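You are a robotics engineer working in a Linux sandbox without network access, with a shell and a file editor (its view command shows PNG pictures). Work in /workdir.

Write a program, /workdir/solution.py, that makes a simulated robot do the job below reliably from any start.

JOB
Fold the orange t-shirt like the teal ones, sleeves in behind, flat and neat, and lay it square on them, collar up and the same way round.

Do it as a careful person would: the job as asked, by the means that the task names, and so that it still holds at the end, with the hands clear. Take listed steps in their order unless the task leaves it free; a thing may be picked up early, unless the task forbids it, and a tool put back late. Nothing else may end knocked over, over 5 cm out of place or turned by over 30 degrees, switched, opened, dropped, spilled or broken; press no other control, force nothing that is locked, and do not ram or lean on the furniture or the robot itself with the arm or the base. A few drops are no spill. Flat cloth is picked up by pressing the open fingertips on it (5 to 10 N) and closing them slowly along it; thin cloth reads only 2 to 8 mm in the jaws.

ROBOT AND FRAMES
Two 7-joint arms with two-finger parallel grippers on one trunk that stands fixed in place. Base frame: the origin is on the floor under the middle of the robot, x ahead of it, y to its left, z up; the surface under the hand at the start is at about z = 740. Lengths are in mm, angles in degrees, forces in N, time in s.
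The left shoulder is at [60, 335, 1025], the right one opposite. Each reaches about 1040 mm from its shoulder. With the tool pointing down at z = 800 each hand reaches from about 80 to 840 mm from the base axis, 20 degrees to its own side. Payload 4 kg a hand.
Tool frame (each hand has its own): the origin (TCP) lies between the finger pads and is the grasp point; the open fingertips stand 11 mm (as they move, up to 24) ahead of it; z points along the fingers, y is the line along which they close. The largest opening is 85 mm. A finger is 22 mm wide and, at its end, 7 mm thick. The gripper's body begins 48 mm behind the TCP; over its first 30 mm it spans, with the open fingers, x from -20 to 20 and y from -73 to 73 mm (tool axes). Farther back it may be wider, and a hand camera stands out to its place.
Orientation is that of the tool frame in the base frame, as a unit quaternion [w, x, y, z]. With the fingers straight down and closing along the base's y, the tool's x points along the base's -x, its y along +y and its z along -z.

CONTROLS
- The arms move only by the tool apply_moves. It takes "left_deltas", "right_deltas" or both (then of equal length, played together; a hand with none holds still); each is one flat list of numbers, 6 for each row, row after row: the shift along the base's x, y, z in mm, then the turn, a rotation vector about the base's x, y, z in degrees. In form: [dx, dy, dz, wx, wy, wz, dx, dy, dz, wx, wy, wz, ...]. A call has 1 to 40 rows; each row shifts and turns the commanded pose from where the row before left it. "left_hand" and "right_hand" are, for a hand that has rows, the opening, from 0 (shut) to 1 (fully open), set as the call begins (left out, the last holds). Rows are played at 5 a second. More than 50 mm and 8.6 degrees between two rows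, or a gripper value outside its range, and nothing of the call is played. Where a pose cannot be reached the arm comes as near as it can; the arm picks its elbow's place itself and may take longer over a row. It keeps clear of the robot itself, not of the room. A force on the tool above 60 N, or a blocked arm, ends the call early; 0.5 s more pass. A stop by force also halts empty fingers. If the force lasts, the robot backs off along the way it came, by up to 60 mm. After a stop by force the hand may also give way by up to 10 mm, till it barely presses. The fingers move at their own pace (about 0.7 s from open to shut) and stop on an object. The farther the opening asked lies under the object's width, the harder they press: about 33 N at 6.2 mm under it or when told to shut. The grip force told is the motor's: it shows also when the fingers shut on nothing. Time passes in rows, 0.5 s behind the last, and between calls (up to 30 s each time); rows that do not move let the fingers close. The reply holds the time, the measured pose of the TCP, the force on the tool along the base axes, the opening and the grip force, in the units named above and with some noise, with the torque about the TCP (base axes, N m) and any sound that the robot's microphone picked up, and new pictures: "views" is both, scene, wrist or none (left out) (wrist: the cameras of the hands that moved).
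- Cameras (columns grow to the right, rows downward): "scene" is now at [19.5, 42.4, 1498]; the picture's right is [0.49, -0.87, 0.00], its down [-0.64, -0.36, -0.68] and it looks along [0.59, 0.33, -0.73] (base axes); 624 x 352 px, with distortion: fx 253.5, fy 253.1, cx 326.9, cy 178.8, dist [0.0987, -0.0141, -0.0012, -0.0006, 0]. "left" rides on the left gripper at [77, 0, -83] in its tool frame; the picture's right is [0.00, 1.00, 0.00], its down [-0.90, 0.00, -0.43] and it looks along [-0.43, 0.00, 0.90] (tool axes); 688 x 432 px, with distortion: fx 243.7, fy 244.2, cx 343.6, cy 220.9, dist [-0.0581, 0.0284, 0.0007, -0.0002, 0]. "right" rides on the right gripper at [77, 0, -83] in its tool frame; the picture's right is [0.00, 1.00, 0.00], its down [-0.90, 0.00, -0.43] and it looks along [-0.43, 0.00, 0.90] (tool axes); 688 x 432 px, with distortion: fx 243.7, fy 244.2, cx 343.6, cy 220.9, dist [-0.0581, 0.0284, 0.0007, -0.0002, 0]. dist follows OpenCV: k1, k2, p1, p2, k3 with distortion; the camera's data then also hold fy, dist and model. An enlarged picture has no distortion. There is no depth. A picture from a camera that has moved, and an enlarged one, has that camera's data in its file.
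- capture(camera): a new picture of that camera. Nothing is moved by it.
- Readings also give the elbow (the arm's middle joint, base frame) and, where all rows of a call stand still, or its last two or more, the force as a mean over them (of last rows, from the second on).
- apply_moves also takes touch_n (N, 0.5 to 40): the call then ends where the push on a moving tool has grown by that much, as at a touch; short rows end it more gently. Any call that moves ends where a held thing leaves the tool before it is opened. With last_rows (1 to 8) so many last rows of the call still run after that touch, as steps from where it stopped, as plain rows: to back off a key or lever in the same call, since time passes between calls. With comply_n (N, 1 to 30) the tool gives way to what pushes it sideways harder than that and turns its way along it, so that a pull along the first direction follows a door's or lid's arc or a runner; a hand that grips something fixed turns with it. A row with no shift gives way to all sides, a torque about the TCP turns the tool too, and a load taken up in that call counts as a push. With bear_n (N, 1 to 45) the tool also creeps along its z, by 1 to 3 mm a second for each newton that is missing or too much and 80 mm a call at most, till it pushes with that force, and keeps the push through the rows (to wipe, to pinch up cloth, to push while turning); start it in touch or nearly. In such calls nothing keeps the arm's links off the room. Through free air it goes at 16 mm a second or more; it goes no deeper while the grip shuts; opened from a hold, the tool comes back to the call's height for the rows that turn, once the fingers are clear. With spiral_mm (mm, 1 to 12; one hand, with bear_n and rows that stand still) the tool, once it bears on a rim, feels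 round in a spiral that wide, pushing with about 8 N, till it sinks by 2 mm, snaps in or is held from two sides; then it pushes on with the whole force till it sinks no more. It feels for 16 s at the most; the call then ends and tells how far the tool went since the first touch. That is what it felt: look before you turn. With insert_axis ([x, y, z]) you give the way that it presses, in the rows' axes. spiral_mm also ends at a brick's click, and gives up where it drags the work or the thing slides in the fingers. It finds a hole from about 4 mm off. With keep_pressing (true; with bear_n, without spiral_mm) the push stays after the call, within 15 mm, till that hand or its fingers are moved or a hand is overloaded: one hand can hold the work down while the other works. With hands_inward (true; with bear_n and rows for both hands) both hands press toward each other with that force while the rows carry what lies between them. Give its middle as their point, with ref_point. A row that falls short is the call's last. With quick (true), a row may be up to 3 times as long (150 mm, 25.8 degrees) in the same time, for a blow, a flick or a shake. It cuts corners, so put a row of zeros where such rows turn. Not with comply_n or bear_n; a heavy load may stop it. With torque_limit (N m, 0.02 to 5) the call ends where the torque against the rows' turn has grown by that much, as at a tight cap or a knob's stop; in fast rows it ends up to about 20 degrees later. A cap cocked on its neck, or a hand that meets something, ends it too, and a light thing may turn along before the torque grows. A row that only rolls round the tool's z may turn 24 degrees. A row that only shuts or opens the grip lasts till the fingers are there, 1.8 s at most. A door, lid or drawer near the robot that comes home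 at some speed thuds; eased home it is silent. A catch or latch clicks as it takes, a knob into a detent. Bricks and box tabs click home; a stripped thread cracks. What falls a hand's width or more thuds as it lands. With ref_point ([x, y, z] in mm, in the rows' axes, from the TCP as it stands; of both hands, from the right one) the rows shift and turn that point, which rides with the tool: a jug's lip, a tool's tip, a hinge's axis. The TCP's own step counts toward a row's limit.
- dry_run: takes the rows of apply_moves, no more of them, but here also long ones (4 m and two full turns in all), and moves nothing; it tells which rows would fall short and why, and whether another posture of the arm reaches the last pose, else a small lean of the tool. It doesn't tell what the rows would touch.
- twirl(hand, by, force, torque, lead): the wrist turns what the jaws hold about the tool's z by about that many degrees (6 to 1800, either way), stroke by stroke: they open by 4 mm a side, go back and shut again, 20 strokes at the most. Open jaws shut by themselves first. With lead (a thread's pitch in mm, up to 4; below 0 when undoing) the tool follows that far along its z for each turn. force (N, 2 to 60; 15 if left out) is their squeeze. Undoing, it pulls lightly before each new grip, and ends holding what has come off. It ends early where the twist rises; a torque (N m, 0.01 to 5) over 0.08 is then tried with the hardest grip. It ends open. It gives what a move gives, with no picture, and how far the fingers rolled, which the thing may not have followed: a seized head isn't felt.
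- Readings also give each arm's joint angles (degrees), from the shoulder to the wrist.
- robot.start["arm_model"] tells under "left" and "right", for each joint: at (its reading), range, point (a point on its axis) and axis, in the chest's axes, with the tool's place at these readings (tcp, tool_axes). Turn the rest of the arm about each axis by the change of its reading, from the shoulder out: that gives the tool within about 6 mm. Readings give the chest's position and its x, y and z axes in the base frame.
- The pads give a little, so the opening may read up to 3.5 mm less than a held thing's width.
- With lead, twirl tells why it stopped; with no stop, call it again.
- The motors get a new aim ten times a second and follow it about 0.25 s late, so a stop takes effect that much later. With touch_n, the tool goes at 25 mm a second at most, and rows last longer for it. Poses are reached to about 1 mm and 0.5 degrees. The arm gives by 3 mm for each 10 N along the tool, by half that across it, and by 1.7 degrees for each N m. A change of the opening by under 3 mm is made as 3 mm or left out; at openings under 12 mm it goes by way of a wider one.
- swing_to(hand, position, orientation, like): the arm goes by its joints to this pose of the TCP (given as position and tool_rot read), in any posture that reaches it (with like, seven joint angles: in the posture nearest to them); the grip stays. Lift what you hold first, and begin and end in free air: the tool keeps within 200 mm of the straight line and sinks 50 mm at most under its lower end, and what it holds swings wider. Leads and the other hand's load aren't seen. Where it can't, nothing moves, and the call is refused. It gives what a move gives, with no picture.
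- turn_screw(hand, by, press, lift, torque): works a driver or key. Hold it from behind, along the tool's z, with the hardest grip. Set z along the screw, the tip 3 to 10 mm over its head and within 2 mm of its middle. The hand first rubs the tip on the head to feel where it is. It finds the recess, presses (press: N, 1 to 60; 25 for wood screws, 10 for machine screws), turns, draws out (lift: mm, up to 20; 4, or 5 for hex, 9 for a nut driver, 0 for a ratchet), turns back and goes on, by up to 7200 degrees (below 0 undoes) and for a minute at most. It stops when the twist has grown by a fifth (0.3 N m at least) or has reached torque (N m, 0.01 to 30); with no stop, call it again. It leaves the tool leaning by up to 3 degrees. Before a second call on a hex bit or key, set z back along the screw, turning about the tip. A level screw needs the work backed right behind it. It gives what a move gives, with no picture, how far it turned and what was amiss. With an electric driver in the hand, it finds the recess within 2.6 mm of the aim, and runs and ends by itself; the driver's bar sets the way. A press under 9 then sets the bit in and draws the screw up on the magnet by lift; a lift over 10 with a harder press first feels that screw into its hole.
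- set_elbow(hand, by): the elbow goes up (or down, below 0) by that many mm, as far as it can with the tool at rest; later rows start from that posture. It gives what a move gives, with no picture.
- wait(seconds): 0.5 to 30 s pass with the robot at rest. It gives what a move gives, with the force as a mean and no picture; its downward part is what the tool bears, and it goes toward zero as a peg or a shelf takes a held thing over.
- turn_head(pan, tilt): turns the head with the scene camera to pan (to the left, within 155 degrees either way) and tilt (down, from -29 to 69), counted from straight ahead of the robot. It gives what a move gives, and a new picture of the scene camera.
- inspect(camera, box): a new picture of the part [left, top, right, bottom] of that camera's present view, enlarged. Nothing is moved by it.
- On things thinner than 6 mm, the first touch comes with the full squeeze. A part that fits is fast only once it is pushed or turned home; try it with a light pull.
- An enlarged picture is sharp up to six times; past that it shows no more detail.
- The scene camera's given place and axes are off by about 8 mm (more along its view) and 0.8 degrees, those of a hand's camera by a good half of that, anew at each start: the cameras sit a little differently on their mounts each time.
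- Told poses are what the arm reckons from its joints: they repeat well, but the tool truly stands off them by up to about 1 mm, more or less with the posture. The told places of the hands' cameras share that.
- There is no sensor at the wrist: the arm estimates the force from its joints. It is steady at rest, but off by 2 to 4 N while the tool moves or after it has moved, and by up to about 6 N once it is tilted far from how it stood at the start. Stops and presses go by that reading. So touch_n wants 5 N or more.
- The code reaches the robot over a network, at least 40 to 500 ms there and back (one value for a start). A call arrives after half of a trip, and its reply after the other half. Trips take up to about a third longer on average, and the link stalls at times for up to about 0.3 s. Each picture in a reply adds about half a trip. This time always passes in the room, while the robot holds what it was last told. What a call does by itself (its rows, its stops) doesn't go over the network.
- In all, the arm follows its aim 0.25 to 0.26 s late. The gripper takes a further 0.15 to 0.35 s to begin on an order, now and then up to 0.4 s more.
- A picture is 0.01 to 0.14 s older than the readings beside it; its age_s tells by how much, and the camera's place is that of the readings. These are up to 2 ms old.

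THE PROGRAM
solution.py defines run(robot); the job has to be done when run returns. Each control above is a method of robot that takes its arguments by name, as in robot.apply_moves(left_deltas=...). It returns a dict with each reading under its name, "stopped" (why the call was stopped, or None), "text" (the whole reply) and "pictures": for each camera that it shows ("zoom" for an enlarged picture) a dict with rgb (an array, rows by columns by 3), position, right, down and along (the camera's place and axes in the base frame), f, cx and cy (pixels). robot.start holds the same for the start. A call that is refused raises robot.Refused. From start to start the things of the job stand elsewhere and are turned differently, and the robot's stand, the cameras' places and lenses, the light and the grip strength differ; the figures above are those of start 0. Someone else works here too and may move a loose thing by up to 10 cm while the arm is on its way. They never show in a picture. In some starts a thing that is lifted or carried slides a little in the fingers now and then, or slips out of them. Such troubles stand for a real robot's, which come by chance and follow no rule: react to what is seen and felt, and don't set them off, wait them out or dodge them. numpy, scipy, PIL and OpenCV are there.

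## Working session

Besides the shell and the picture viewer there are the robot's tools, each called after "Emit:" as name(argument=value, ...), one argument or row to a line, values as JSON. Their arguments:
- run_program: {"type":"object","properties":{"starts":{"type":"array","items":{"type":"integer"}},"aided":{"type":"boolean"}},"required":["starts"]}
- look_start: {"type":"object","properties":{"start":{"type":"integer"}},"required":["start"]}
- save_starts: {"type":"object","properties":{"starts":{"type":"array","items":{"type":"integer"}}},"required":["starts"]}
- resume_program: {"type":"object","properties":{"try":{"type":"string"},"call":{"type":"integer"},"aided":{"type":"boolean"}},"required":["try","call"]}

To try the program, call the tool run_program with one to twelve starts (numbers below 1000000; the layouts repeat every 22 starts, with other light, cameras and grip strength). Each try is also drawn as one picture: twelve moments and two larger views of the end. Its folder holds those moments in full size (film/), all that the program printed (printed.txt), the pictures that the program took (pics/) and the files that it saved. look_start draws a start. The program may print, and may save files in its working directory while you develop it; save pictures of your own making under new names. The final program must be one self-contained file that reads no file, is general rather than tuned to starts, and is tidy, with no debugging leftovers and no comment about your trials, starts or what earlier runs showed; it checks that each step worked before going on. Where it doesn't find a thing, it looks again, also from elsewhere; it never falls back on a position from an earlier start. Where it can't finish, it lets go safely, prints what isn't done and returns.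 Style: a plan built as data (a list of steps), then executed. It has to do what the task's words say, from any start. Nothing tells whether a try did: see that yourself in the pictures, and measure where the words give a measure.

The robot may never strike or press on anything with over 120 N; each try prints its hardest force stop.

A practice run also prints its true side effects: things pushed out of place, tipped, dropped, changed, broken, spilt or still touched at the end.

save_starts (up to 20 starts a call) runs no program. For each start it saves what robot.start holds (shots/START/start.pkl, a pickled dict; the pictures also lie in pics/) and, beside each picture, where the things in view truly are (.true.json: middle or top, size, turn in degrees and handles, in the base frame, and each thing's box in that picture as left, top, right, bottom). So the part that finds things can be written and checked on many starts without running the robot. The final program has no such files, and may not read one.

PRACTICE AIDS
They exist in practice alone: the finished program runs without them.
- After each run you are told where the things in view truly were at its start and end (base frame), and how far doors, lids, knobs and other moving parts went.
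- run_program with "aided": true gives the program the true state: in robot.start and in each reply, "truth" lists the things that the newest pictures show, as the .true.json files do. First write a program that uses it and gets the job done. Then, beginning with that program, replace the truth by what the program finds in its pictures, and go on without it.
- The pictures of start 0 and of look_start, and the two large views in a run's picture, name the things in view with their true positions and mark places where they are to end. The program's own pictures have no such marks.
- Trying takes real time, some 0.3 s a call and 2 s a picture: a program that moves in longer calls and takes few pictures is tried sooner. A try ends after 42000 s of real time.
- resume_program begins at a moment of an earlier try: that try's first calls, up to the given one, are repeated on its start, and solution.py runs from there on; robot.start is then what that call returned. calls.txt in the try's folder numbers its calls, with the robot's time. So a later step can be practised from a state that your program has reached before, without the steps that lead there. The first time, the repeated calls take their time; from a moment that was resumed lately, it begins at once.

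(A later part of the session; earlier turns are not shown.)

```bash
cd /workdir && for k in 0 11 20; do echo "=== $k"; grep -v "^LOOK\|^free" runs/015_start$k/log.txt | cut -c1-230; done | head -330
```

```text
=== 0
{'ghost': 1, 'cap': 260}
PRINT Step: find the table and the pile
== find_pile
#1 [20s t=4.8] mv10 l:[430,330,386,90,0,0] F[-1,-1,0] w85.1 j3=-27 r:[430,-330,387,90,0,0] F[-2,0,0] w85.1 j3=20 
#2 [26s t=7.3] mv6 l:[476,380,437,0,15,0] F[-1,-1,0] w85.1 j3=-95 r:[476,-380,437,0,15,0] F[-2,-1,-2] w85.1 j3=29 
#3 [31s t=8.9] turn_head  
#4 [37s t=11.1] turn_head  
#5 [40s t=12.4] mv3 l:[476,380,436,0,15,0] F[0,1,0] w85.1 j3=-94 r:[476,-381,437,0,15,0] F[-1,-1,-1] w85.1 j3=29 
#6 [46s t=16.4] swing_to l:[475,380,436,0,14,0] F[-1,0,-1] w85.1 j3=-26 
#7 [50s t=17.4] mv2 l:[477,380,437,0,15,0] F[-1,-1,-1] w85.1 j3=-26 r:[476,-380,437,0,15,0] F[0,0,-2] w85.1 j3=28 
#8 [53s t=19.6] mv5 l:[379,351,300,3,0,0] F[-2,0,0] w85.1 j3=-27 r:[611,-109,328,24,0,3] F[0,0,0] w85.1 j3=18 
#9 [55s t=20.6] mv2 l:[380,350,300,3,0,0] F[-2,0,1] w85.1 j3=-27 r:[612,-110,331,25,0,4] F[0,0,0] w85.1 j3=18 
#12 [61s t=22.6] mv3 l:[381,390,301,10,0,0] F[-1,0,2] w85.1 j3=-23 r:[612,38,331,24,8,7] F[-1,0,-1] w85.1 j3=17 
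#13 [63s t=23.6] mv2 l:[379,389,300,10,0,0] F[0,0,2] w85.1 j3=-23 r:[611,41,331,25,8,9] F[0,0,-1] w85.1 j3=17 
PILE Box(origin=array([649.8, 350.8]), angle=-0.036460519072548894, size=array([1201.3,  701.8])) Box(origin=array([632.5, -74.2]), angle=23.57070541381836, size=array([182.6, 221.7])) 42.0
PRINT Step: find the orange shirt
== find_shirt
#16 [67s t=25.5] turn_head  
#17 [72s t=28.3] mv6 l:[477,381,436,0,15,0] F[-1,0,0] w85.1 j3=-24 r:[476,-380,436,0,15,0] F[-2,0,-1] w85.1 j3=23 
#18 [82s t=30.1] mv2 l:[476,379,438,0,15,0] F[-1,0,1] w85.1 j3=-24 r:[476,-380,437,0,15,0] F[-1,0,-1] w85.1 j3=23 
#19 [84s t=31.8] mv3 l:[493,406,438,9,4,0] F[0,0,0] w85.1 j3=-22 r:[380,-350,300,-3,0,0] F[-1,1,-2] w85.1 j3=19 
#20 [85s t=32.8] mv2 l:[492,405,439,9,4,0] F[0,0,0] w85.1 j3=-22 r:[380,-350,300,-3,0,0] F[-2,0,-2] w85.1 j3=19 
PRINT Step: open it out
== open_out
site [350. 300.] 0.0 90.0 9.5
pinch cost 7.8
#23 [97s t=37.3] mv9 l:[714,469,140,13,0,0] F[-2,-1,0] w85.1 j3=-14 r:[432,407,146,78,4,32] F[-2,1,-2] w85.1 j3=-7 
#24 [101s t=38.4] mv2 l:[670,460,140,13,0,0] F[0,0,2] w85.1 j3=-15 r:[476,416,145,79,4,32] F[-1,-1,1] w85.1 j3=-7 
drift orange [0. 0.] 0.0
#25 [106s t=40.4] mv3 l:[670,458,91,13,0,0] F[-2,-1,0] w29.7 j3=-16 r:[476,417,90,79,6,28] F[-2,0,0] w30.4 j3=-4 
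#26 [108s t=41.4] mv2 l:[670,459,89,13,0,0] F[-2,-1,-1] w29.7 j3=-16 r:[476,417,89,79,5,27] F[-2,0,0] w30.4 j3=-4 
#27 [112s t=43.4] mv1 l:[670,460,89,13,0,0] F[-1,-1,0] w4.5 j3=-16 r:[476,417,89,79,5,27] F[-2,0,0] w4.5 j3=-4 
#28 [118s t=46.1] mv9 l:[588,454,378,52,12,0] F[-2,0,0] w4.5 j3=-12 r:[451,284,378,118,12,24] F[-1,-1,0] w4.5 j3=-8 
#29 [128s t=51.1] mv22 l:[656,540,378,52,12,0] F[-2,0,0] w4.5 j3=-10 r:[383,198,378,118,12,24] F[1,1,-2] w4.5 j3=-8 
#30 [135s t=54.3] mv12 l:[760,519,380,91,24,4] F[-2,0,-1] w4.5 j3=-3 r:[760,81,381,157,32,20] F[-2,1,-1] w4.5 j3=-13 
#31 [143s t=57.8] mv14 l:[350,519,89,90,0,0] F[-1,0,1] w4.5 j3=-4 r:[349,81,90,156,0,0] F[0,-1,0] w4.5 j3=-12 
#32 [145s t=59.1] mv1 l:[350,519,89,90,0,0] F[-1,0,1] w26.1 j3=-4 r:[349,81,90,156,0,0] F[-1,-1,0] w26.1 j3=-12 
#33 [148s t=60.2] mv2 l:[350,519,166,90,0,0] F[-1,-2,0] w26.1 j3=-4 r:[350,81,168,156,0,0] F[-2,0,-2] w26.1 j3=-12 
#34 [154s t=64.0] mv11 l:[357,300,518,0,12,0] F[-1,-1,0] w85.1 j3=-30 r:[380,-350,299,-3,0,0] F[-1,1,0] w84.8 j3=39 
#35 [156s t=65.0] mv2 l:[357,300,519,0,12,0] F[-1,-1,-1] w85.1 j3=-30 r:[380,-350,300,-3,0,0] F[-1,0,0] w84.8 j3=39 
PRINT Step: lay it flat, print up
== lay_by_hem
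site [797. 252.] 165.0 75.0 8.5
pinch cost 0.6
#38 [167s t=71.3] mv9 l:[635,444,124,0,0,0] F[-1,1,0] w85.1 j3=-20 r:[634,155,125,0,16,0] F[0,-2,-1] w84.8 j3=24 
#39 [171s t=73.3] mv2 l:[634,437,90,0,0,0] F[-1,0,0] w85.1 j3=-19 r:[635,163,90,0,16,0] F[-1,0,-1] w84.8 j3=24 
drift orange [0. 0.] 0.0
#40 [179s t=75.9] mv2 l:[634,437,90,0,0,0] F[-1,0,0] w34.0 j3=-19 r:[634,162,90,0,12,0] F[-2,1,-2] w34.0 j3=22 
#41 [182s t=77.0] mv2 l:[634,436,90,0,0,0] F[-1,-1,0] w34.0 j3=-19 r:[634,163,89,0,12,0] F[-1,0,-2] w34.0 j3=22 
#42 [188s t=78.2] mv1 l:[634,436,90,0,0,0] F[-1,-1,0] w4.5 j3=-19 r:[634,163,89,0,12,0] F[-2,0,-2] w4.5 j3=22 
#43 [194s t=81.8] mv11 l:[496,462,456,-7,4,4] F[-1,0,-1] w4.5 j3=-23 r:[463,217,460,-8,20,20] F[-1,1,-1] w4.5 j3=25 
#44 [198s t=84.0] mv4 l:[498,482,457,-7,4,4] F[-1,-1,1] w4.5 j3=-22 r:[460,196,460,-8,20,20] F[0,2,-2] w4.5 j3=25 
#45 [203s t=86.7] mv7 l:[361,518,455,-15,0,0] F[1,0,2] w4.5 j3=-23 r:[286,239,458,-15,8,16] F[1,1,-2] w4.5 j3=25 
#46 [210s t=90.7] mv16 l:[835,391,90,-15,12,0] F[-1,1,0] w4.5 j3=-19 r:[760,114,91,-15,20,8] F[-2,1,-1] w4.5 j3=24 
#47 [216s t=92.8] mv1 l:[833,391,90,-15,12,0] F[-2,0,0] w26.1 j3=-19 r:[760,113,91,-15,20,8] F[-1,0,-1] w26.1 j3=24 
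#48 [220s t=94.1] mv3 l:[825,392,166,-15,16,0] F[-2,0,0] w26.1 j3=-19 r:[747,109,166,-15,24,8] F[-2,-1,-2] w26.1 j3=25 
#49 [229s t=97.8] mv9 l:[414,313,547,-15,16,0] F[-2,1,0] w84.8 j3=-26 r:[381,-349,299,-3,0,0] F[-3,2,-1] w85.1 j3=4 
#50 [232s t=99.7] mv2 l:[411,311,549,-15,16,0] F[-1,1,0] w84.8 j3=-27 r:[379,-351,300,-3,0,0] F[-1,2,0] w85.1 j3=4 
CHECK 486.0 2 1431 [  0.2 298.3]
PRINT Step: fold one side in behind
== fold_first_side
site [693. 325.] -165.0 105.0 63.7
site [521. 355.] -60.0 30.0 87.8
site [396. 267.] 15.0 105.0 1054.0
site [635.  96.] 120.0 30.0 1098.0
pinch cost 3.3
#53 [317s t=132.9] mv11 l:[775,181,125,-15,23,-12] F[0,0,0] w84.8 j3=-28 r:[397,272,127,-15,-8,20] F[-1,0,1] w85.1 j3=-22 
#54 [321s t=134.7] mv2 l:[775,180,90,-15,23,-12] F[-2,1,1] w84.8 j3=-27 r:[394,273,89,-15,-8,16] F[-3,0,2] w85.1 j3=-20 
drift orange [0. 0.] 0.0
PRINT   Setback: the hands would meet
PRINT Step: find the orange shirt
== find_shirt
#55 [324s t=136.3] turn_head  
#56 [332s t=141.0] mv14 l:[477,381,436,0,15,0] F[-2,-1,0] w84.8 j3=-29 r:[477,-380,437,0,15,0] F[-3,0,-2] w85.1 j3=-17 
#57 [336s t=142.8] mv2 l:[476,380,437,0,15,0] F[-1,-2,0] w84.8 j3=-29 r:[475,-381,437,0,15,0] F[-2,1,-1] w85.1 j3=-17 
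#58 [339s t=144.7] mv3 l:[534,268,439,-7,4,0] F[-1,0,1] w84.8 j3=-37 r:[380,-350,300,-3,0,0] F[-1,0,0] w85.1 j3=-19 
#59 [340s t=145.8] mv2 l:[535,268,439,-7,4,0] F[-1,0,0] w84.8 j3=-37 r:[380,-350,300,-3,0,0] F[-1,0,0] w85.1 j3=-19 
#61 [344s t=147.4] mv3 l:[494,323,485,-2,8,0] F[-1,0,0] w84.8 j3=-36 r:[380,-350,300,-3,0,0] F[-2,-1,0] w85.1 j3=-18 
#62 [346s t=148.4] mv2 l:[494,323,485,-1,8,0] F[-1,0,0] w84.8 j3=-36 r:[380,-350,300,-3,0,0] F[-2,-1,0] w85.1 j3=-18 
#64 [351s t=150.2] mv3 l:[421,307,520,-3,16,0] F[-1,1,0] w84.8 j3=-34 r:[380,-350,300,-3,0,0] F[-2,-1,0] w85.1 j3=-18 
#65 [352s t=151.2] mv2 l:[421,309,519,-3,16,0] F[-2,0,-1] w84.8 j3=-34 r:[380,-350,301,-3,0,0] F[-1,-2,-1] w85.1 j3=-18 
CHECK 486.0 2 1418 [  0.1 298.2]
PRINT Step: fold one side in behind
== fold_first_side
site [692. 327.] -165.0 105.0 62.3
site [520. 354.] -60.0 30.0 57.2
site [396. 266.] 15.0 105.0 1054.2
site [635.  96.] 120.0 30.0 1098.1
pinch cost 20.9
#68 [433s t=185.4] mv16 l:[396,272,126,-3,0,0] F[-1,0,1] w84.8 j3=-36 r:[775,180,126,189,36,8] F[-2,2,-2] w85.1 j3=-55 
#69 [440s t=189.6] swing_to r:[776,180,127,189,36,8] F[-2,2,-4] w85.1 j3=7 
#70 [445s t=191.3] mv2 l:[398,272,89,-3,0,0] F[0,0,1] w84.8 j3=-32 r:[773,181,89,189,36,8] F[-2,1,-2] w85.1 j3=7 
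drift orange [0. 0.] 0.0
#71 [450s t=194.0] mv2 l:[397,272,90,-3,0,0] F[0,0,1] w38.0 j3=-33 r:[774,182,90,189,35,6] F[-3,-1,-2] w37.6 j3=8 
#72 [452s t=195.0] mv2 l:[397,271,90,-3,0,0] F[0,-2,1] w38.0 j3=-32 r:[774,180,90,189,35,6] F[-4,-1,-2] w37.6 j3=8 
#73 [455s t=196.4] mv1 l:[397,272,90,-3,0,0] F[0,-1,1] w4.5 j3=-32 r:[774,180,90,189,36,6] F[-3,-1,-2] w4.5 j3=8 
#74 [460s t=199.2] mv11 l:[492,321,345,-71,0,0] F[0,-1,0] w4.5 j3=-56 r:[549,-69,344,121,0,0] F[-2,0,-1] w4.5 j3=10 
#75 [474s t=202.8] mv11 l:[880,124,353,-140,40,-4] F[-2,-1,1] w4.5 j3=-52 r:[539,-73,345,52,0,0] F[1,-1,-1] w4.5 j3=24 
#76 [485s t=205.9] mv12 l:[691,452,91,-140,0,-1] F[-2,0,0] w4.5 j3=-56 r:[349,256,90,52,0,0] F[-1,0,-2] w4.5 j3=20 
#77 [491s t=208.1] mv1 l:[691,452,90,-139,0,0] F[-1,-1,1] w26.1 j3=-56 r:[349,255,90,52,0,0] F[-2,-1,-2] w26.1 j3=20 
#78 [494s t=209.4] mv3 l:[691,452,167,-139,0,0] F[-1,0,0] w26.1 j3=-58 r:[350,256,168,53,0,6] F[-1,0,-2] w26.1 j3=18 
#79 [501s t=213.6] mv11 l:[545,261,429,-60,4,0] F[-1,0,1] w85.1 j3=5 r:[381,-349,299,-3,0,0] F[-1,-1,-1] w85.1 j3=46 
#80 [504s t=215.4] mv2 l:[544,258,429,-60,4,0] F[-1,0,0] w85.1 j3=5 r:[379,-350,301,-3,0,0] F[0,0,-2] w85.1 j3=46 
CHECK 328.0 2 1418 [  0.6 298.2]
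PRINT Step: fold the other side in behind
== fold_second_side
pinch cost 0.1
#83 [512s t=219.8] mv11 l:[774,319,126,30,8,4] F[-2,-1,0] w85.1 j3=23 r:[427,130,126,30,0,0] F[-2,-2,-3] w85.1 j3=22 
#84 [516s t=220.9] mv2 l:[773,320,89,30,3,2] F[-1,0,1] w85.1 j3=22 r:[429,130,90,30,0,0] F[-1,-1,0] w85.1 j3=21 
drift orange [0. 0.] 0.0
#85 [520s t=222.8] mv2 l:[774,318,91,30,4,2] F[-1,0,0] w38.0 j3=22 r:[428,130,91,30,0,0] F[-1,-1,-1] w38.3 j3=22 
#86 [523s t=223.9] mv2 l:[774,319,90,30,4,2] F[-1,0,1] w38.0 j3=22 r:[428,130,89,30,0,0] F[-1,-1,-1] w38.3 j3=22 
#87 [527s t=225.3] mv1 l:[774,319,90,30,4,2] F[-1,0,1] w4.5 j3=22 r:[428,130,89,30,0,0] F[-1,-1,-1] w4.5 j3=21 
#88 [534s t=227.4] mv7 l:[702,449,151,30,4,2] F[-1,-1,0] w4.5 j3=21 r:[360,242,133,30,0,6] F[-1,1,-3] w4.5 j3=20 
#89 [541s t=229.6] mv8 l:[777,320,89,30,3,2] F[-1,0,1] w4.5 j3=20 r:[425,128,90,30,0,0] F[-2,1,-3] w4.5 j3=21 
#90 [546s t=231.1] mv1 l:[776,320,90,30,3,2] F[-2,0,1] w26.1 j3=20 r:[426,128,90,30,0,0] F[-2,0,-2] w26.1 j3=21 
#91 [549s t=232.1] mv2 l:[774,320,167,30,8,0] F[-1,1,-1] w26.1 j3=20 r:[427,128,168,30,0,0] F[1,0,-2] w26.1 j3=22 
#92 [562s t=236.1] mv11 l:[542,328,330,-60,0,0] F[0,0,0] w84.8 j3=-36 r:[380,-348,300,-3,0,0] F[-3,0,-2] w85.1 j3=41 
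#93 [567s t=237.9] mv2 l:[541,327,331,-60,0,0] F[-1,0,0] w84.8 j3=-36 r:[378,-352,300,-3,0,0] F[0,1,-2] w85.1 j3=41 
CHECK 170.0 5 1419 [ -0.3 297.7]
PRINT Step: fold it in half and lay it square on the pile
== fold_onto_pile
#96 [573s t=241.2] mv7 l:[379,350,299,3,0,0] F[-1,0,0] w84.8 j3=8 r:[590,-93,329,25,0,0] F[-2,-1,0] w85.1 j3=30 
#97 [575s t=242.2] mv2 l:[381,350,300,3,0,0] F[-2,0,0] w84.8 j3=8 r:[590,-94,331,25,0,0] F[-2,-1,-1] w85.1 j3=30 
pinch cost 6.3
#100 [582s t=246.4] mv8 l:[492,411,126,-60,10,-18] F[-2,-1,-1] w84.8 j3=8 r:[637,161,122,109,-12,40] F[-1,0,1] w85.1 j3=-42 
#101 [601s t=248.5] mv3 l:[537,334,90,-60,10,-17] F[-1,-1,-1] w84.8 j3=4 r:[593,241,93,110,-13,38] F[-1,0,-1] w85.1 j3=-39 
drift orange [0. 0.] 0.0
#102 [622s t=250.4] mv2 l:[537,333,90,-60,10,-17] F[-1,0,-1] w50.2 j3=4 r:[592,240,90,110,-14,38] F[0,1,0] w50.2 j3=-40 
#103 [633s t=251.4] mv2 l:[537,333,90,-59,10,-17] F[0,0,0] w50.2 j3=6 r:[591,240,90,110,-13,37] F[-1,1,-1] w50.2 j3=-39 
#104 [650s t=253.4] mv1 l:[538,333,91,-59,10,-18] F[0,0,0] w4.5 j3=6 r:[591,240,90,110,-13,37] F[-1,0,-1] w4.5 j3=-39 
#105 [655s t=256.4] mv8 l:[537,333,284,-60,10,-17] F[-1,-1,0] w4.5 j3=10 r:[592,241,287,110,-8,44] F[-2,1,1] w4.5 j3=-42 
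#106 [661s t=259.6] mv13 l:[742,34,285,-65,12,-20] F[-1,0,-1] w4.5 j3=7 r:[788,-65,290,104,12,40] F[-1,1,0] w4.5 j3=-40 
drift teal [0. 0.] 0.0
#107 [668s t=263.6] mv17 l:[568,-47,113,-65,22,-12] F[-1,-2,-1] w4.5 j3=15 r:[613,-143,115,105,3,45] F[-2,2,0] w4.5 j3=-51 stopped in row 15 (right hand): the arm was blocked (upper arm on something outside); the commanded pose is
PRINT   Setback: a move ended early (stopped in row 15 (right hand): the arm was blocked (upper arm on something outside); the commanded pose is now the measured one)
#108 [671s t=266.0] mv1 l:[570,-46,114,-65,22,-12] F[-2,0,1] w39.9 j3=15  the right upper arm : 
#109 [676s t=268.8] mv40 l:[554,-11,119,-65,22,-12] F[-3,-1,0] w39.9 j3=13 r:[627,-159,129,107,2,45] F[-2,2,0] w4.5 j3=-46 stopped in row 3 (right hand): the arm was blocked (upper arm on something outside); the commanded pose is 
#110 [678s t=270.3] mv1 r:[626,-159,110,107,2,45] F[-3,1,0] w4.5 j3=-46  hardest press of bas: 83 N
#111 [680s t=271.6] mv1 l:[554,-11,120,-65,22,-12] F[-3,-1,0] w30.0 j3=13 r:[627,-160,111,107,2,45] F[-2,1,-1] w30.0 j3=-46  hardest press of bas: 83 N
#112 [681s t=272.8] mv2 l:[542,-4,194,-65,22,-12] F[-1,0,0] w30.0 j3=16 r:[626,-181,180,107,3,45] F[-1,0,0] w30.0 j3=-47  hardest press of bas: 83 N
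PRINT Step: find the orange shirt
== find_shirt
Traceback (most recent call last):
  File "solution.py", line 1556, in run
    try: _run(robot)
         ~~~~^^^^^^^
  File "solution.py", line 1442, in run
    step.do(job)
    ~~~~~~~^^^^^
  File "solution.py", line 1508, in do
    if job.arms.reading["t"] > P.get("cap", 9999): raise Halt("time cap")
                                                   ^^^^^^^^^^^^^^^^^^^^^^
<run_path>.Halt: time cap

=== 11
{'ghost': 1, 'cap': 260}
PRINT Step: find the table and the pile
== find_pile
#1 [21s t=4.8] mv10 l:[430,330,386,-90,0,0] F[1,0,0] w85.3 j3=24 r:[430,-330,386,-90,0,0] F[-1,-1,0] w85.3 j3=-34 
#2 [26s t=7.2] mv6 l:[475,380,437,0,15,0] F[-2,-1,0] w85.3 j3=32 r:[476,-380,437,0,15,0] F[1,0,0] w85.3 j3=-96 
#3 [34s t=8.6] turn_head  
#4 [38s t=10.7] turn_head  
#5 [40s t=11.9] mv3 l:[476,380,437,0,15,0] F[0,1,0] w85.3 j3=32 r:[476,-380,437,0,15,0] F[0,0,1] w85.3 j3=-95 
#6 [45s t=15.9] swing_to r:[475,-380,437,0,15,0] F[1,-1,0] w85.3 j3=-30 
#7 [48s t=16.8] mv2 l:[476,380,437,0,15,0] F[0,0,0] w85.3 j3=32 r:[477,-380,437,0,15,0] F[-2,1,1] w85.3 j3=-30 
#8 [55s t=19.4] mv5 l:[381,350,300,3,0,0] F[1,-1,-1] w85.3 j3=28 r:[515,-49,330,32,0,0] F[1,2,0] w85.3 j3=-41 
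#9 [59s t=21.1] mv2 l:[379,350,300,3,0,0] F[1,-2,0] w85.3 j3=28 r:[516,-49,330,32,0,0] F[1,0,0] w85.3 j3=-41 
#12 [64s t=23.1] mv3 l:[378,353,300,3,0,0] F[0,0,-1] w85.3 j3=28 r:[518,98,329,32,4,4] F[2,0,2] w85.3 j3=-36 
#13 [66s t=24.1] mv2 l:[380,350,299,2,0,0] F[0,0,0] w85.3 j3=28 r:[516,101,330,32,4,4] F[-1,-2,0] w85.3 j3=-36 
PILE Box(origin=array([ 550.1, -400.7]), angle=-0.03811743622114389, size=array([1199.7,  699.3])) Box(origin=array([570.2, -16.2]), angle=-156.2757968902588, size=array([181.8, 219.1])) 42.0
PRINT Step: find the orange shirt
== find_shirt
#16 [71s t=25.8] turn_head  
#17 [75s t=29.1] mv8 l:[476,380,438,0,15,0] F[-2,-1,2] w85.3 j3=30 r:[477,-378,437,0,15,0] F[0,-1,1] w85.3 j3=-31 
#18 [79s t=30.8] mv2 l:[476,380,437,0,15,0] F[-1,-1,2] w85.3 j3=30 r:[475,-381,437,0,15,0] F[2,1,-1] w85.3 j3=-31 
#19 [81s t=32.4] mv3 l:[379,350,300,3,0,0] F[1,-1,0] w85.3 j3=26 r:[558,-362,435,-3,8,0] F[2,-1,0] w85.3 j3=-33 
#20 [83s t=33.3] mv2 l:[381,351,300,3,0,0] F[1,-1,0] w85.3 j3=26 r:[558,-364,436,-3,8,0] F[0,-2,1] w85.3 j3=-33 
PRINT Step: open it out
== open_out
site [ 275. -390.] 0.0 90.0 11.8
pinch cost 10.6
#23 [91s t=38.1] mv10 l:[534,-453,147,-46,30,-38] F[1,-2,0] w85.3 j3=10 r:[806,-349,141,-22,24,0] F[1,0,0] w85.3 j3=-22 
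#24 [95s t=39.5] mv2 l:[579,-437,149,-47,30,-38] F[2,-2,1] w85.3 j3=6 r:[763,-366,141,-22,10,-2] F[1,2,0] w85.3 j3=-16 
drift orange [0. 0.] 0.0
#25 [98s t=41.4] mv3 l:[578,-438,89,-46,30,-32] F[1,-1,1] w30.4 j3=10 r:[761,-366,90,-22,4,-1] F[1,1,1] w29.6 j3=-15 
#26 [100s t=42.4] mv1 l:[578,-438,89,-46,30,-32] F[1,-1,1] w30.4 j3=10 r:[761,-366,90,-22,4,-1] F[1,1,1] w29.6 j3=-15 
#27 [103s t=43.9] mv1 l:[578,-438,89,-46,31,-32] F[1,-2,0] w4.5 j3=11 r:[761,-366,90,-22,4,-1] F[1,1,1] w4.5 j3=-15 
#28 [112s t=47.5] mv11 l:[450,-312,377,-117,16,-24] F[1,0,1] w4.5 j3=-16 r:[591,-479,377,-92,12,-8] F[1,-1,1] w4.5 j3=-1 
#29 [128s t=53.2] mv22 l:[380,-229,377,-117,16,-24] F[1,-3,0] w4.5 j3=-15 r:[661,-562,378,-92,12,-8] F[1,0,1] w4.5 j3=0 
#30 [140s t=56.1] mv11 l:[686,-172,381,-157,24,-28] F[0,-3,1] w4.5 j3=-24 r:[685,-609,379,-133,16,-8] F[1,-2,0] w4.5 j3=6 
#31 [152s t=60.3] mv14 l:[274,-172,90,-157,0,0] F[1,0,0] w4.5 j3=-20 r:[275,-607,89,-132,0,0] F[2,0,1] w4.5 j3=5 
#32 [156s t=61.6] mv1 l:[274,-171,90,-157,0,0] F[1,0,0] w26.0 j3=-20 r:[275,-607,89,-132,0,0] F[0,0,2] w26.0 j3=5 
#33 [160s t=62.8] mv2 l:[274,-172,169,-157,0,0] F[2,0,-1] w26.0 j3=-20 r:[276,-607,167,-132,0,0] F[0,0,1] w26.0 j3=6 
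#34 [169s t=66.9] mv11 l:[381,348,299,2,0,0] F[-1,1,0] w85.3 j3=41 r:[322,-391,500,0,8,0] F[3,1,0] w84.8 j3=-30 
#35 [172s t=68.6] mv2 l:[379,352,301,3,0,0] F[1,-1,0] w85.3 j3=42 r:[322,-389,500,0,8,0] F[1,1,1] w84.8 j3=-31 
PRINT Step: lay it flat, print up
== lay_by_hem
site [ 707. -360.] -180.0 90.0 24.5
pinch cost 1.1
#38 [187s t=74.8] mv11 l:[560,-246,125,0,24,0] F[-1,0,1] w85.3 j3=26 r:[560,-534,125,0,0,0] F[1,1,0] w84.8 j3=-27 
#39 [191s t=76.0] mv2 l:[560,-252,90,0,20,0] F[1,0,3] w85.3 j3=24 r:[558,-527,90,1,0,0] F[1,-1,0] w84.8 j3=-26 
drift orange [0. 0.] 0.0
#40 [194s t=77.8] mv2 l:[560,-252,90,0,20,0] F[1,0,2] w34.1 j3=23 r:[560,-527,90,0,0,0] F[1,0,1] w34.1 j3=-26 
#41 [195s t=78.7] mv2 l:[560,-254,90,1,20,1] F[1,-1,1] w34.1 j3=24 r:[560,-527,89,0,0,0] F[2,-1,-1] w34.1 j3=-26 
#42 [198s t=80.1] mv1 l:[560,-254,90,1,20,1] F[1,-1,1] w4.5 j3=24 r:[560,-527,89,0,0,0] F[2,-1,-1] w4.5 j3=-26 
#43 [204s t=83.6] mv11 l:[388,-250,459,0,12,-24] F[2,-1,0] w4.5 j3=16 r:[390,-499,456,0,0,-4] F[0,1,2] w4.5 j3=-30 
#44 [208s t=85.8] mv4 l:[389,-231,459,0,12,-24] F[0,-2,1] w4.5 j3=16 r:[389,-519,456,0,0,-4] F[0,-2,2] w4.5 j3=-32 
#45 [213s t=88.1] mv5 l:[218,-216,457,0,0,-12] F[0,-1,1] w4.5 j3=17 r:[218,-505,455,0,0,0] F[0,0,0] w4.5 j3=-16 
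#46 [221s t=91.9] mv16 l:[707,-216,90,1,15,-20] F[0,-1,0] w4.5 j3=11 r:[707,-504,90,0,0,0] F[2,-2,-1] w4.5 j3=-24 
#47 [224s t=94.1] mv1 l:[706,-216,90,1,16,-20] F[0,0,0] w26.0 j3=11 r:[706,-504,90,0,0,0] F[1,0,2] w26.0 j3=-24 
#48 [226s t=95.3] mv3 l:[698,-203,164,1,16,-24] F[2,0,1] w26.0 j3=11 r:[706,-503,169,0,0,0] F[0,0,0] w26.0 j3=-24 
#49 [232s t=98.9] mv10 l:[380,349,300,2,0,0] F[0,-1,-1] w84.8 j3=-3 r:[322,-362,524,0,16,0] F[0,0,2] w85.3 j3=-22 
#50 [235s t=100.6] mv2 l:[381,350,300,3,0,0] F[1,-2,-1] w84.8 j3=-3 r:[321,-359,524,0,16,0] F[0,-2,-1] w85.3 j3=-22 
CHECK 486.0 3 1437 [  0.1 297.6]
PRINT Step: fold one side in behind
== fold_first_side
site [ 614. -453.] 165.0 75.0 1081.6
site [ 425. -534.] 60.0 150.0 1124.8
site [ 392. -394.] -15.0 75.0 28.9
site [ 589. -245.] -120.0 150.0 123.6
pinch cost 8.2
#53 [333s t=133.5] mv10 l:[704,-285,125,-12,44,-12] F[1,-1,2] w84.8 j3=0 r:[315,-275,125,-6,-8,1] F[0,-1,0] w85.3 j3=-50 
#54 [338s t=135.4] swing_to r:[315,-275,125,-6,-8,1] F[0,-1,0] w85.3 j3=-26 
#55 [348s t=136.5] mv2 l:[706,-285,89,-12,43,-9] F[2,-3,3] w84.8 j3=0 r:[314,-274,90,-6,-8,1] F[1,0,1] w85.3 j3=-24 
drift orange [0. 0.] 0.0
#56 [363s t=138.4] mv2 l:[704,-285,91,-12,43,-9] F[2,-3,2] w37.7 j3=0 r:[315,-274,90,-6,-8,1] F[2,1,1] w37.7 j3=-24 
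#57 [365s t=139.3] mv2 l:[705,-285,90,-12,43,-9] F[0,-2,1] w37.7 j3=0 r:[315,-274,90,-6,-8,1] F[0,2,1] w37.7 j3=-24 
#58 [368s t=140.7] mv1 l:[705,-285,90,-12,43,-10] F[1,-3,1] w4.5 j3=0 r:[315,-274,90,-6,-8,1] F[1,1,0] w4.5 j3=-24 
#59 [375s t=143.6] mv10 l:[647,-234,352,40,24,-28] F[-1,-1,1] w4.5 j3=-17 r:[393,-537,345,46,0,0] F[1,0,0] w4.5 j3=-24 
#60 [381s t=146.0] mv9 l:[811,-302,355,65,48,-44] F[0,-1,1] w4.5 j3=-10 r:[708,-684,349,70,20,-12] F[0,-1,0] w4.5 j3=-23 
#61 [387s t=149.1] mv12 l:[444,-203,90,64,0,0] F[1,-3,0] w4.5 j3=-10 r:[341,-586,91,71,0,0] F[0,-1,0] w4.5 j3=-26 
#62 [390s t=150.4] mv1 l:[444,-203,89,64,0,0] F[1,-3,1] w26.0 j3=-10 r:[341,-586,90,71,0,0] F[0,-1,-2] w26.0 j3=-26 
#63 [392s t=151.6] mv2 l:[443,-203,167,64,0,0] F[1,0,0] w26.0 j3=-9 r:[341,-586,169,71,0,0] F[1,0,1] w26.0 j3=-30 
#64 [400s t=156.6] mv12 l:[382,349,300,2,0,0] F[0,0,0] w85.3 j3=-17 r:[499,-424,429,-15,0,0] F[1,-1,1] w85.3 j3=32 
#65 [403s t=158.3] mv2 l:[378,350,301,3,0,0] F[2,0,0] w85.3 j3=-16 r:[498,-422,430,-15,0,0] F[0,0,1] w85.3 j3=31 
CHECK 328.0 2 1426 [  0.3 298. ]
PRINT Step: fold the other side in behind
== fold_second_side
pinch cost 2.0
#68 [417s t=162.4] mv11 l:[584,-247,125,-99,0,-24] F[2,0,0] w85.3 j3=-35 r:[494,-629,125,-105,0,0] F[1,0,2] w85.3 j3=47 
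#69 [420s t=163.5] mv2 l:[586,-246,89,-99,0,-24] F[1,-2,0] w85.3 j3=-34 r:[493,-630,90,-105,0,0] F[0,1,-1] w85.3 j3=46 
drift orange [0. 0.] 0.0
#70 [426s t=165.4] mv2 l:[585,-246,90,-99,-4,-24] F[1,-2,1] w38.0 j3=-35 r:[493,-630,90,-105,0,0] F[0,1,0] w38.0 j3=46 
#71 [428s t=166.2] mv1 l:[585,-246,90,-99,-4,-24] F[1,-2,1] w38.0 j3=-35 r:[493,-630,90,-105,0,0] F[0,1,0] w38.0 j3=46 
#72 [434s t=167.9] mv1 l:[585,-246,90,-99,-4,-24] F[1,-2,1] w4.5 j3=-35 r:[493,-630,90,-105,0,0] F[0,1,0] w4.5 j3=46 
#73 [440s t=169.9] mv7 l:[460,-210,136,-99,-4,-24] F[2,-2,1] w4.5 j3=-37 r:[348,-594,150,-105,0,0] F[1,0,1] w4.5 j3=54 
#74 [445s t=172.2] mv8 l:[585,-244,89,-99,-4,-24] F[1,-2,-1] w4.5 j3=-35 r:[493,-633,90,-105,0,0] F[0,-1,1] w4.5 j3=45 
#75 [448s t=173.6] mv1 l:[585,-244,90,-99,-4,-24] F[1,-2,-1] w26.0 j3=-35 r:[493,-633,90,-105,0,0] F[1,0,1] w26.0 j3=45 
#76 [450s t=174.7] mv3 l:[586,-231,165,-99,0,-24] F[2,-1,0] w26.0 j3=-34 r:[492,-633,169,-105,0,0] F[1,-1,-1] w26.0 j3=50 
#77 [455s t=178.6] mv10 l:[380,348,300,2,0,0] F[0,-1,0] w84.8 j3=13 r:[424,-409,330,-15,0,0] F[1,-1,-2] w84.8 j3=-15 
#78 [459s t=180.3] mv2 l:[379,351,300,3,0,0] F[0,-2,1] w84.8 j3=13 r:[423,-406,331,-15,0,0] F[0,-2,0] w84.8 j3=-15 
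CHECK 170.0 5 1412 [  0.4 297.7]
PRINT Step: fold it in half and lay it square on the pile
== fold_onto_pile
#81 [468s t=183.3] mv5 l:[380,350,300,3,0,0] F[-1,1,-1] w84.8 j3=13 r:[531,-42,331,32,0,0] F[0,2,0] w84.8 j3=-30 
#82 [472s t=185.1] mv2 l:[380,350,300,3,0,0] F[0,-1,0] w84.8 j3=13 r:[530,-40,329,32,0,0] F[-1,0,-1] w84.8 j3=-30 
pinch cost 4.9
#85 [486s t=189.4] mv11 l:[329,-383,126,-26,16,-30] F[0,0,2] w84.8 j3=-11 r:[609,-456,126,-15,0,6] F[0,1,0] w84.8 j3=-18 
#86 [491s t=190.7] mv3 l:[415,-407,90,-25,28,-24] F[0,-1,1] w84.8 j3=-2 r:[520,-434,91,-15,6,0] F[1,0,-1] w84.8 j3=-17 
drift orange [0. 0.] 0.0
PRINT   Setback: the hands would meet
PRINT Step: find the orange shirt
== find_shirt
#87 [496s t=192.1] turn_head  
#88 [504s t=196.6] mv12 l:[476,381,437,0,15,0] F[0,-1,0] w84.8 j3=4 r:[476,-382,435,0,15,0] F[1,0,1] w84.8 j3=-27 
#89 [508s t=197.6] mv2 l:[476,379,437,0,15,0] F[0,0,0] w84.8 j3=4 r:[475,-381,437,0,15,0] F[1,-1,0] w84.8 j3=-27 
#90 [511s t=199.8] mv3 l:[380,350,300,3,0,0] F[0,-1,0] w84.8 j3=1 r:[449,-348,440,-2,0,0] F[0,-1,0] w84.8 j3=-30 
#91 [513s t=201.5] mv2 l:[380,350,300,3,0,0] F[-1,0,0] w84.8 j3=1 r:[448,-348,440,-2,0,0] F[0,2,1] w84.8 j3=-30 
CHECK 170.0 4 1410 [ -0.3 297.7]
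PRINT Step: fold it in half and lay it square on the pile
== fold_onto_pile
#94 [519s t=203.4] mv4 l:[380,350,299,3,0,0] F[1,0,0] w84.8 j3=1 r:[530,-41,330,32,0,0] F[0,1,1] w84.8 j3=-39 
#95 [520s t=204.4] mv2 l:[380,350,300,3,0,0] F[2,0,0] w84.8 j3=1 r:[531,-40,331,32,0,0] F[1,0,0] w84.8 j3=-39 
pinch cost 4.9
#98 [528s t=208.8] mv11 l:[329,-384,124,-26,16,-30] F[0,-2,1] w84.8 j3=-22 r:[610,-457,125,-15,6,6] F[0,-2,0] w84.8 j3=-30 
#99 [532s t=210.8] mv3 l:[415,-408,90,-26,28,-24] F[1,-2,2] w84.8 j3=-12 r:[521,-437,89,-15,6,0] F[2,1,0] w84.8 j3=-25 
drift orange [0. 0.] 0.0
PRINT   Setback: the hands would meet
PRINT Step: find the orange shirt
== find_shirt
#100 [535s t=212.2] turn_head  
#101 [539s t=216.0] mv12 l:[477,380,437,0,15,0] F[-1,-2,1] w84.8 j3=-12 r:[475,-380,438,0,15,0] F[-1,-1,0] w84.8 j3=-36 
#102 [542s t=217.0] mv2 l:[476,380,437,0,15,0] F[1,0,1] w84.8 j3=-12 r:[476,-380,437,0,15,0] F[-1,1,0] w84.8 j3=-36 
#103 [545s t=219.2] mv3 l:[382,350,301,3,0,0] F[0,0,1] w84.8 j3=-13 r:[448,-350,440,-2,0,0] F[1,0,0] w84.8 j3=-41 
#104 [547s t=220.9] mv2 l:[379,350,300,3,0,0] F[1,0,0] w84.8 j3=-14 r:[448,-349,440,-2,0,0] F[1,-1,0] w84.8 j3=-41 
CHECK 170.0 5 1398 [  0.3 298.1]
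PRINT Step: fold it in half and lay it square on the pile
== fold_onto_pile
#107 [555s t=223.6] mv4 l:[380,350,300,3,0,0] F[-1,0,1] w84.8 j3=-14 r:[530,-41,331,32,0,0] F[0,0,0] w84.8 j3=-45 
#108 [562s t=227.8] swing_to r:[530,-42,331,32,-1,0] F[1,0,0] w84.8 j3=16 
#109 [564s t=228.7] mv2 l:[381,350,300,3,0,0] F[-1,-1,0] w84.8 j3=-13 r:[531,-41,331,32,0,0] F[-1,1,0] w84.8 j3=16 
pinch cost 4.9
#112 [579s t=233.2] mv11 l:[328,-383,125,-25,16,-30] F[0,-2,0] w84.8 j3=-27 r:[609,-455,125,-15,6,6] F[-1,-2,-1] w84.8 j3=24 
#113 [586s t=235.2] mv3 l:[416,-408,89,-26,28,-24] F[2,0,2] w84.8 j3=-18 r:[521,-438,89,-15,6,0] F[2,0,1] w84.8 j3=25 
drift orange [0. 0.] 0.0
PRINT   Setback: the hands would meet
PRINT Step: find the orange shirt
== find_shirt
#114 [590s t=236.6] turn_head  
#115 [604s t=241.2] mv12 l:[476,380,437,0,15,0] F[1,-1,0] w84.8 j3=-20 r:[476,-380,436,0,15,0] F[1,0,0] w84.8 j3=23 
#116 [610s t=242.7] mv1 l:[476,380,437,0,15,0] F[1,-1,0] w84.8 j3=-20 r:[476,-380,436,0,15,0] F[0,1,0] w84.8 j3=23 
#117 [616s t=244.3] mv3 l:[379,350,301,3,0,0] F[1,-2,0] w84.8 j3=-21 r:[448,-347,441,-2,0,0] F[0,-2,0] w84.8 j3=26 
#118 [619s t=245.3] mv2 l:[381,350,300,3,0,0] F[1,-2,0] w84.8 j3=-21 r:[448,-348,440,-2,0,0] F[0,1,0] w84.8 j3=26 
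CHECK 170.0 4 1399 [  0.2 298.1]
PRINT Step: bring the shirt clear of the pile and within reach of both hands
== shake_out
pinch cost 0.1
#121 [628s t=247.8] mv6 l:[380,351,300,3,0,0] F[0,-1,0] w84.8 j3=-21 r:[585,-239,151,32,0,0] F[0,0,1] w84.8 j3=16 
#122 [633s t=248.7] mv2 l:[380,350,300,3,0,0] F[0,-1,0] w84.8 j3=-21 r:[586,-239,149,32,0,0] F[2,0,0] w84.8 j3=16 
drift orange [0. 0.] 0.0
#123 [639s t=250.7] mv3 r:[586,-239,91,32,0,0] F[2,1,1] w29.9 j3=15 
#124 [643s t=251.7] mv2 r:[585,-239,89,32,0,0] F[1,0,0] w29.9 j3=15 
#125 [648s t=253.1] mv1 r:[585,-239,89,32,0,0] F[1,0,0] w4.5 j3=15 
#126 [681s t=261.4] mv34 l:[380,349,300,2,0,0] F[1,0,-1] w84.8 j3=-21 r:[406,-729,91,-27,0,0] F[2,2,1] w4.5 j3=35 
#127 [687s t=263.3] mv1 r:[405,-730,90,-27,0,0] F[0,2,-2] w26.0 j3=35 
#128 [691s t=264.3] mv2 r:[405,-729,169,-27,0,0] F[0,2,0] w26.0 j3=36 
#129 [698s t=266.7] mv8 l:[380,351,300,3,0,0] F[0,-2,0] w84.8 j3=-21 r:[269,-424,507,-22,12,-4] F[1,-1,0] w85.3 j3=16 
#130 [699s t=267.6] mv2 l:[380,350,300,3,0,0] F[1,-2,1] w84.8 j3=-21 r:[270,-422,507,-21,12,-4] F[1,-1,1] w85.3 j3=16 
PRINT Step: bring the shirt clear of the pile and within reach of both hands
== shake_out
Traceback (most recent call last):
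  File "solution.py", line 1556, in run
    try: _run(robot)
         ~~~~^^^^^^^
  File "solution.py", line 1442, in run
    step.do(job)
    ~~~~~~~^^^^^
  File "solution.py", line 1508, in do
```

```bash
cd /workdir && grep -h "^PILE" runs/015_start*/log.txt | sed 's/array//g' | cut -c1-260; grep -H "REFUSED\|reach\|meets\|stopped\|limit" runs/015_start*/log.txt | cut -c1-420
```

```text
PILE Box(origin=([649.8, 350.8]), angle=-0.036460519072548894, size=([1201.3,  701.8])) Box(origin=([632.5, -74.2]), angle=23.57070541381836, size=([182.6, 221.7])) 42.0
PILE Box(origin=([ 552.5, -248.9]), angle=0.15270108907453364, size=([1198.5,  698.9])) Box(origin=([ 375.6, -548.2]), angle=7.215913772583008, size=([181.7, 221.8])) 42.0
PILE Box(origin=([ 550.1, -400.7]), angle=-0.03811743622114389, size=([1199.7,  699.3])) Box(origin=([570.2, -16.2]), angle=-156.2757968902588, size=([181.8, 219.1])) 42.0
PILE Box(origin=([549.8,  48.1]), angle=-0.11198950023359663, size=([1199.1,  699. ])) Box(origin=([ 368.1, -247.9]), angle=-0.00032806396484375, size=([180. , 223.2])) 44.0
PILE Box(origin=([ 550.6, -251.6]), angle=-0.01659677833283696, size=([1202.5,  701. ])) Box(origin=([ 399.2, -553.8]), angle=10.914322853088379, size=([180.9, 223.7])) 44.0
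PILE Box(origin=([ 649.3, -350.6]), angle=90.00738598518984, size=([ 699.7, 1200.4])) Box(origin=([ 499.8, -734.3]), angle=7.88453483581543, size=([182.3, 223.1])) 42.0
PILE Box(origin=([703.1, -98.1]), angle=0.07786529864238866, size=([1200.6,  701.5])) Box(origin=([ 548.5, -361.8]), angle=-17.91815948486328, size=([181.8, 222.2])) 43.0
PILE Box(origin=([548.6, -51.2]), angle=89.97667892334083, size=([ 699.9, 1200.7])) Box(origin=([ 389.6, -398.4]), angle=21.79646873474121, size=([180.5, 222.5])) 46.0
PILE Box(origin=([ 551.7, -299.1]), angle=90.08860165722396, size=([ 701.6, 1201.3])) Box(origin=([608.1,  84.4]), angle=177.5755386352539, size=([181.4, 220.5])) 43.0
PILE Box(origin=([ 652.2, -349.4]), angle=0.13305279694884573, size=([1202.1,  701.8])) Box(origin=([ 612.8, -633.9]), angle=22.08098030090332, size=([182.4, 221.8])) 44.0
PILE Box(origin=([600.3, -99.9]), angle=89.99188463165453, size=([ 698.2, 1196. ])) Box(origin=([ 538.8, -399.5]), angle=-5.938041687011719, size=([181.4, 221. ])) 43.0
PILE Box(origin=([ 698.5, -100.8]), angle=89.90334242273262, size=([ 700. , 1200.4])) Box(origin=([ 608.1, -425.1]), angle=-27.989723205566406, size=([180.2, 221. ])) 41.0
runs/015_start0/log.txt:#107 [668s t=263.6] mv17 l:[568,-47,113,-65,22,-12] F[-1,-2,-1] w4.5 j3=15 r:[613,-143,115,105,3,45] F[-2,2,0] w4.5 j3=-51 stopped in row 15 (right hand): the arm was blocked (upper arm on something outside); the commanded pose is now the measured one the right upper arm :  stopped in row 15 (r: the arm was blocked (upper arm on something outside); the commanded pose is now the measured one
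runs/015_start0/log.txt:PRINT   Setback: a move ended early (stopped in row 15 (right hand): the arm was blocked (upper arm on something outside); the commanded pose is now the measured one)
runs/015_start0/log.txt:#109 [676s t=268.8] mv40 l:[554,-11,119,-65,22,-12] F[-3,-1,0] w39.9 j3=13 r:[627,-159,129,107,2,45] F[-2,2,0] w4.5 j3=-46 stopped in row 3 (right hand): the arm was blocked (upper arm on something outside); the commanded pose is now the measured one the right upper arm :  hardest press of bas: 83 N stopped in row 3 (ri: the arm was blocked (upper arm on something outside); the commanded pose 
runs/015_start11/log.txt:PRINT Step: bring the shirt clear of the pile and within reach of both hands
runs/015_start11/log.txt:PRINT Step: bring the shirt clear of the pile and within reach of both hands
```

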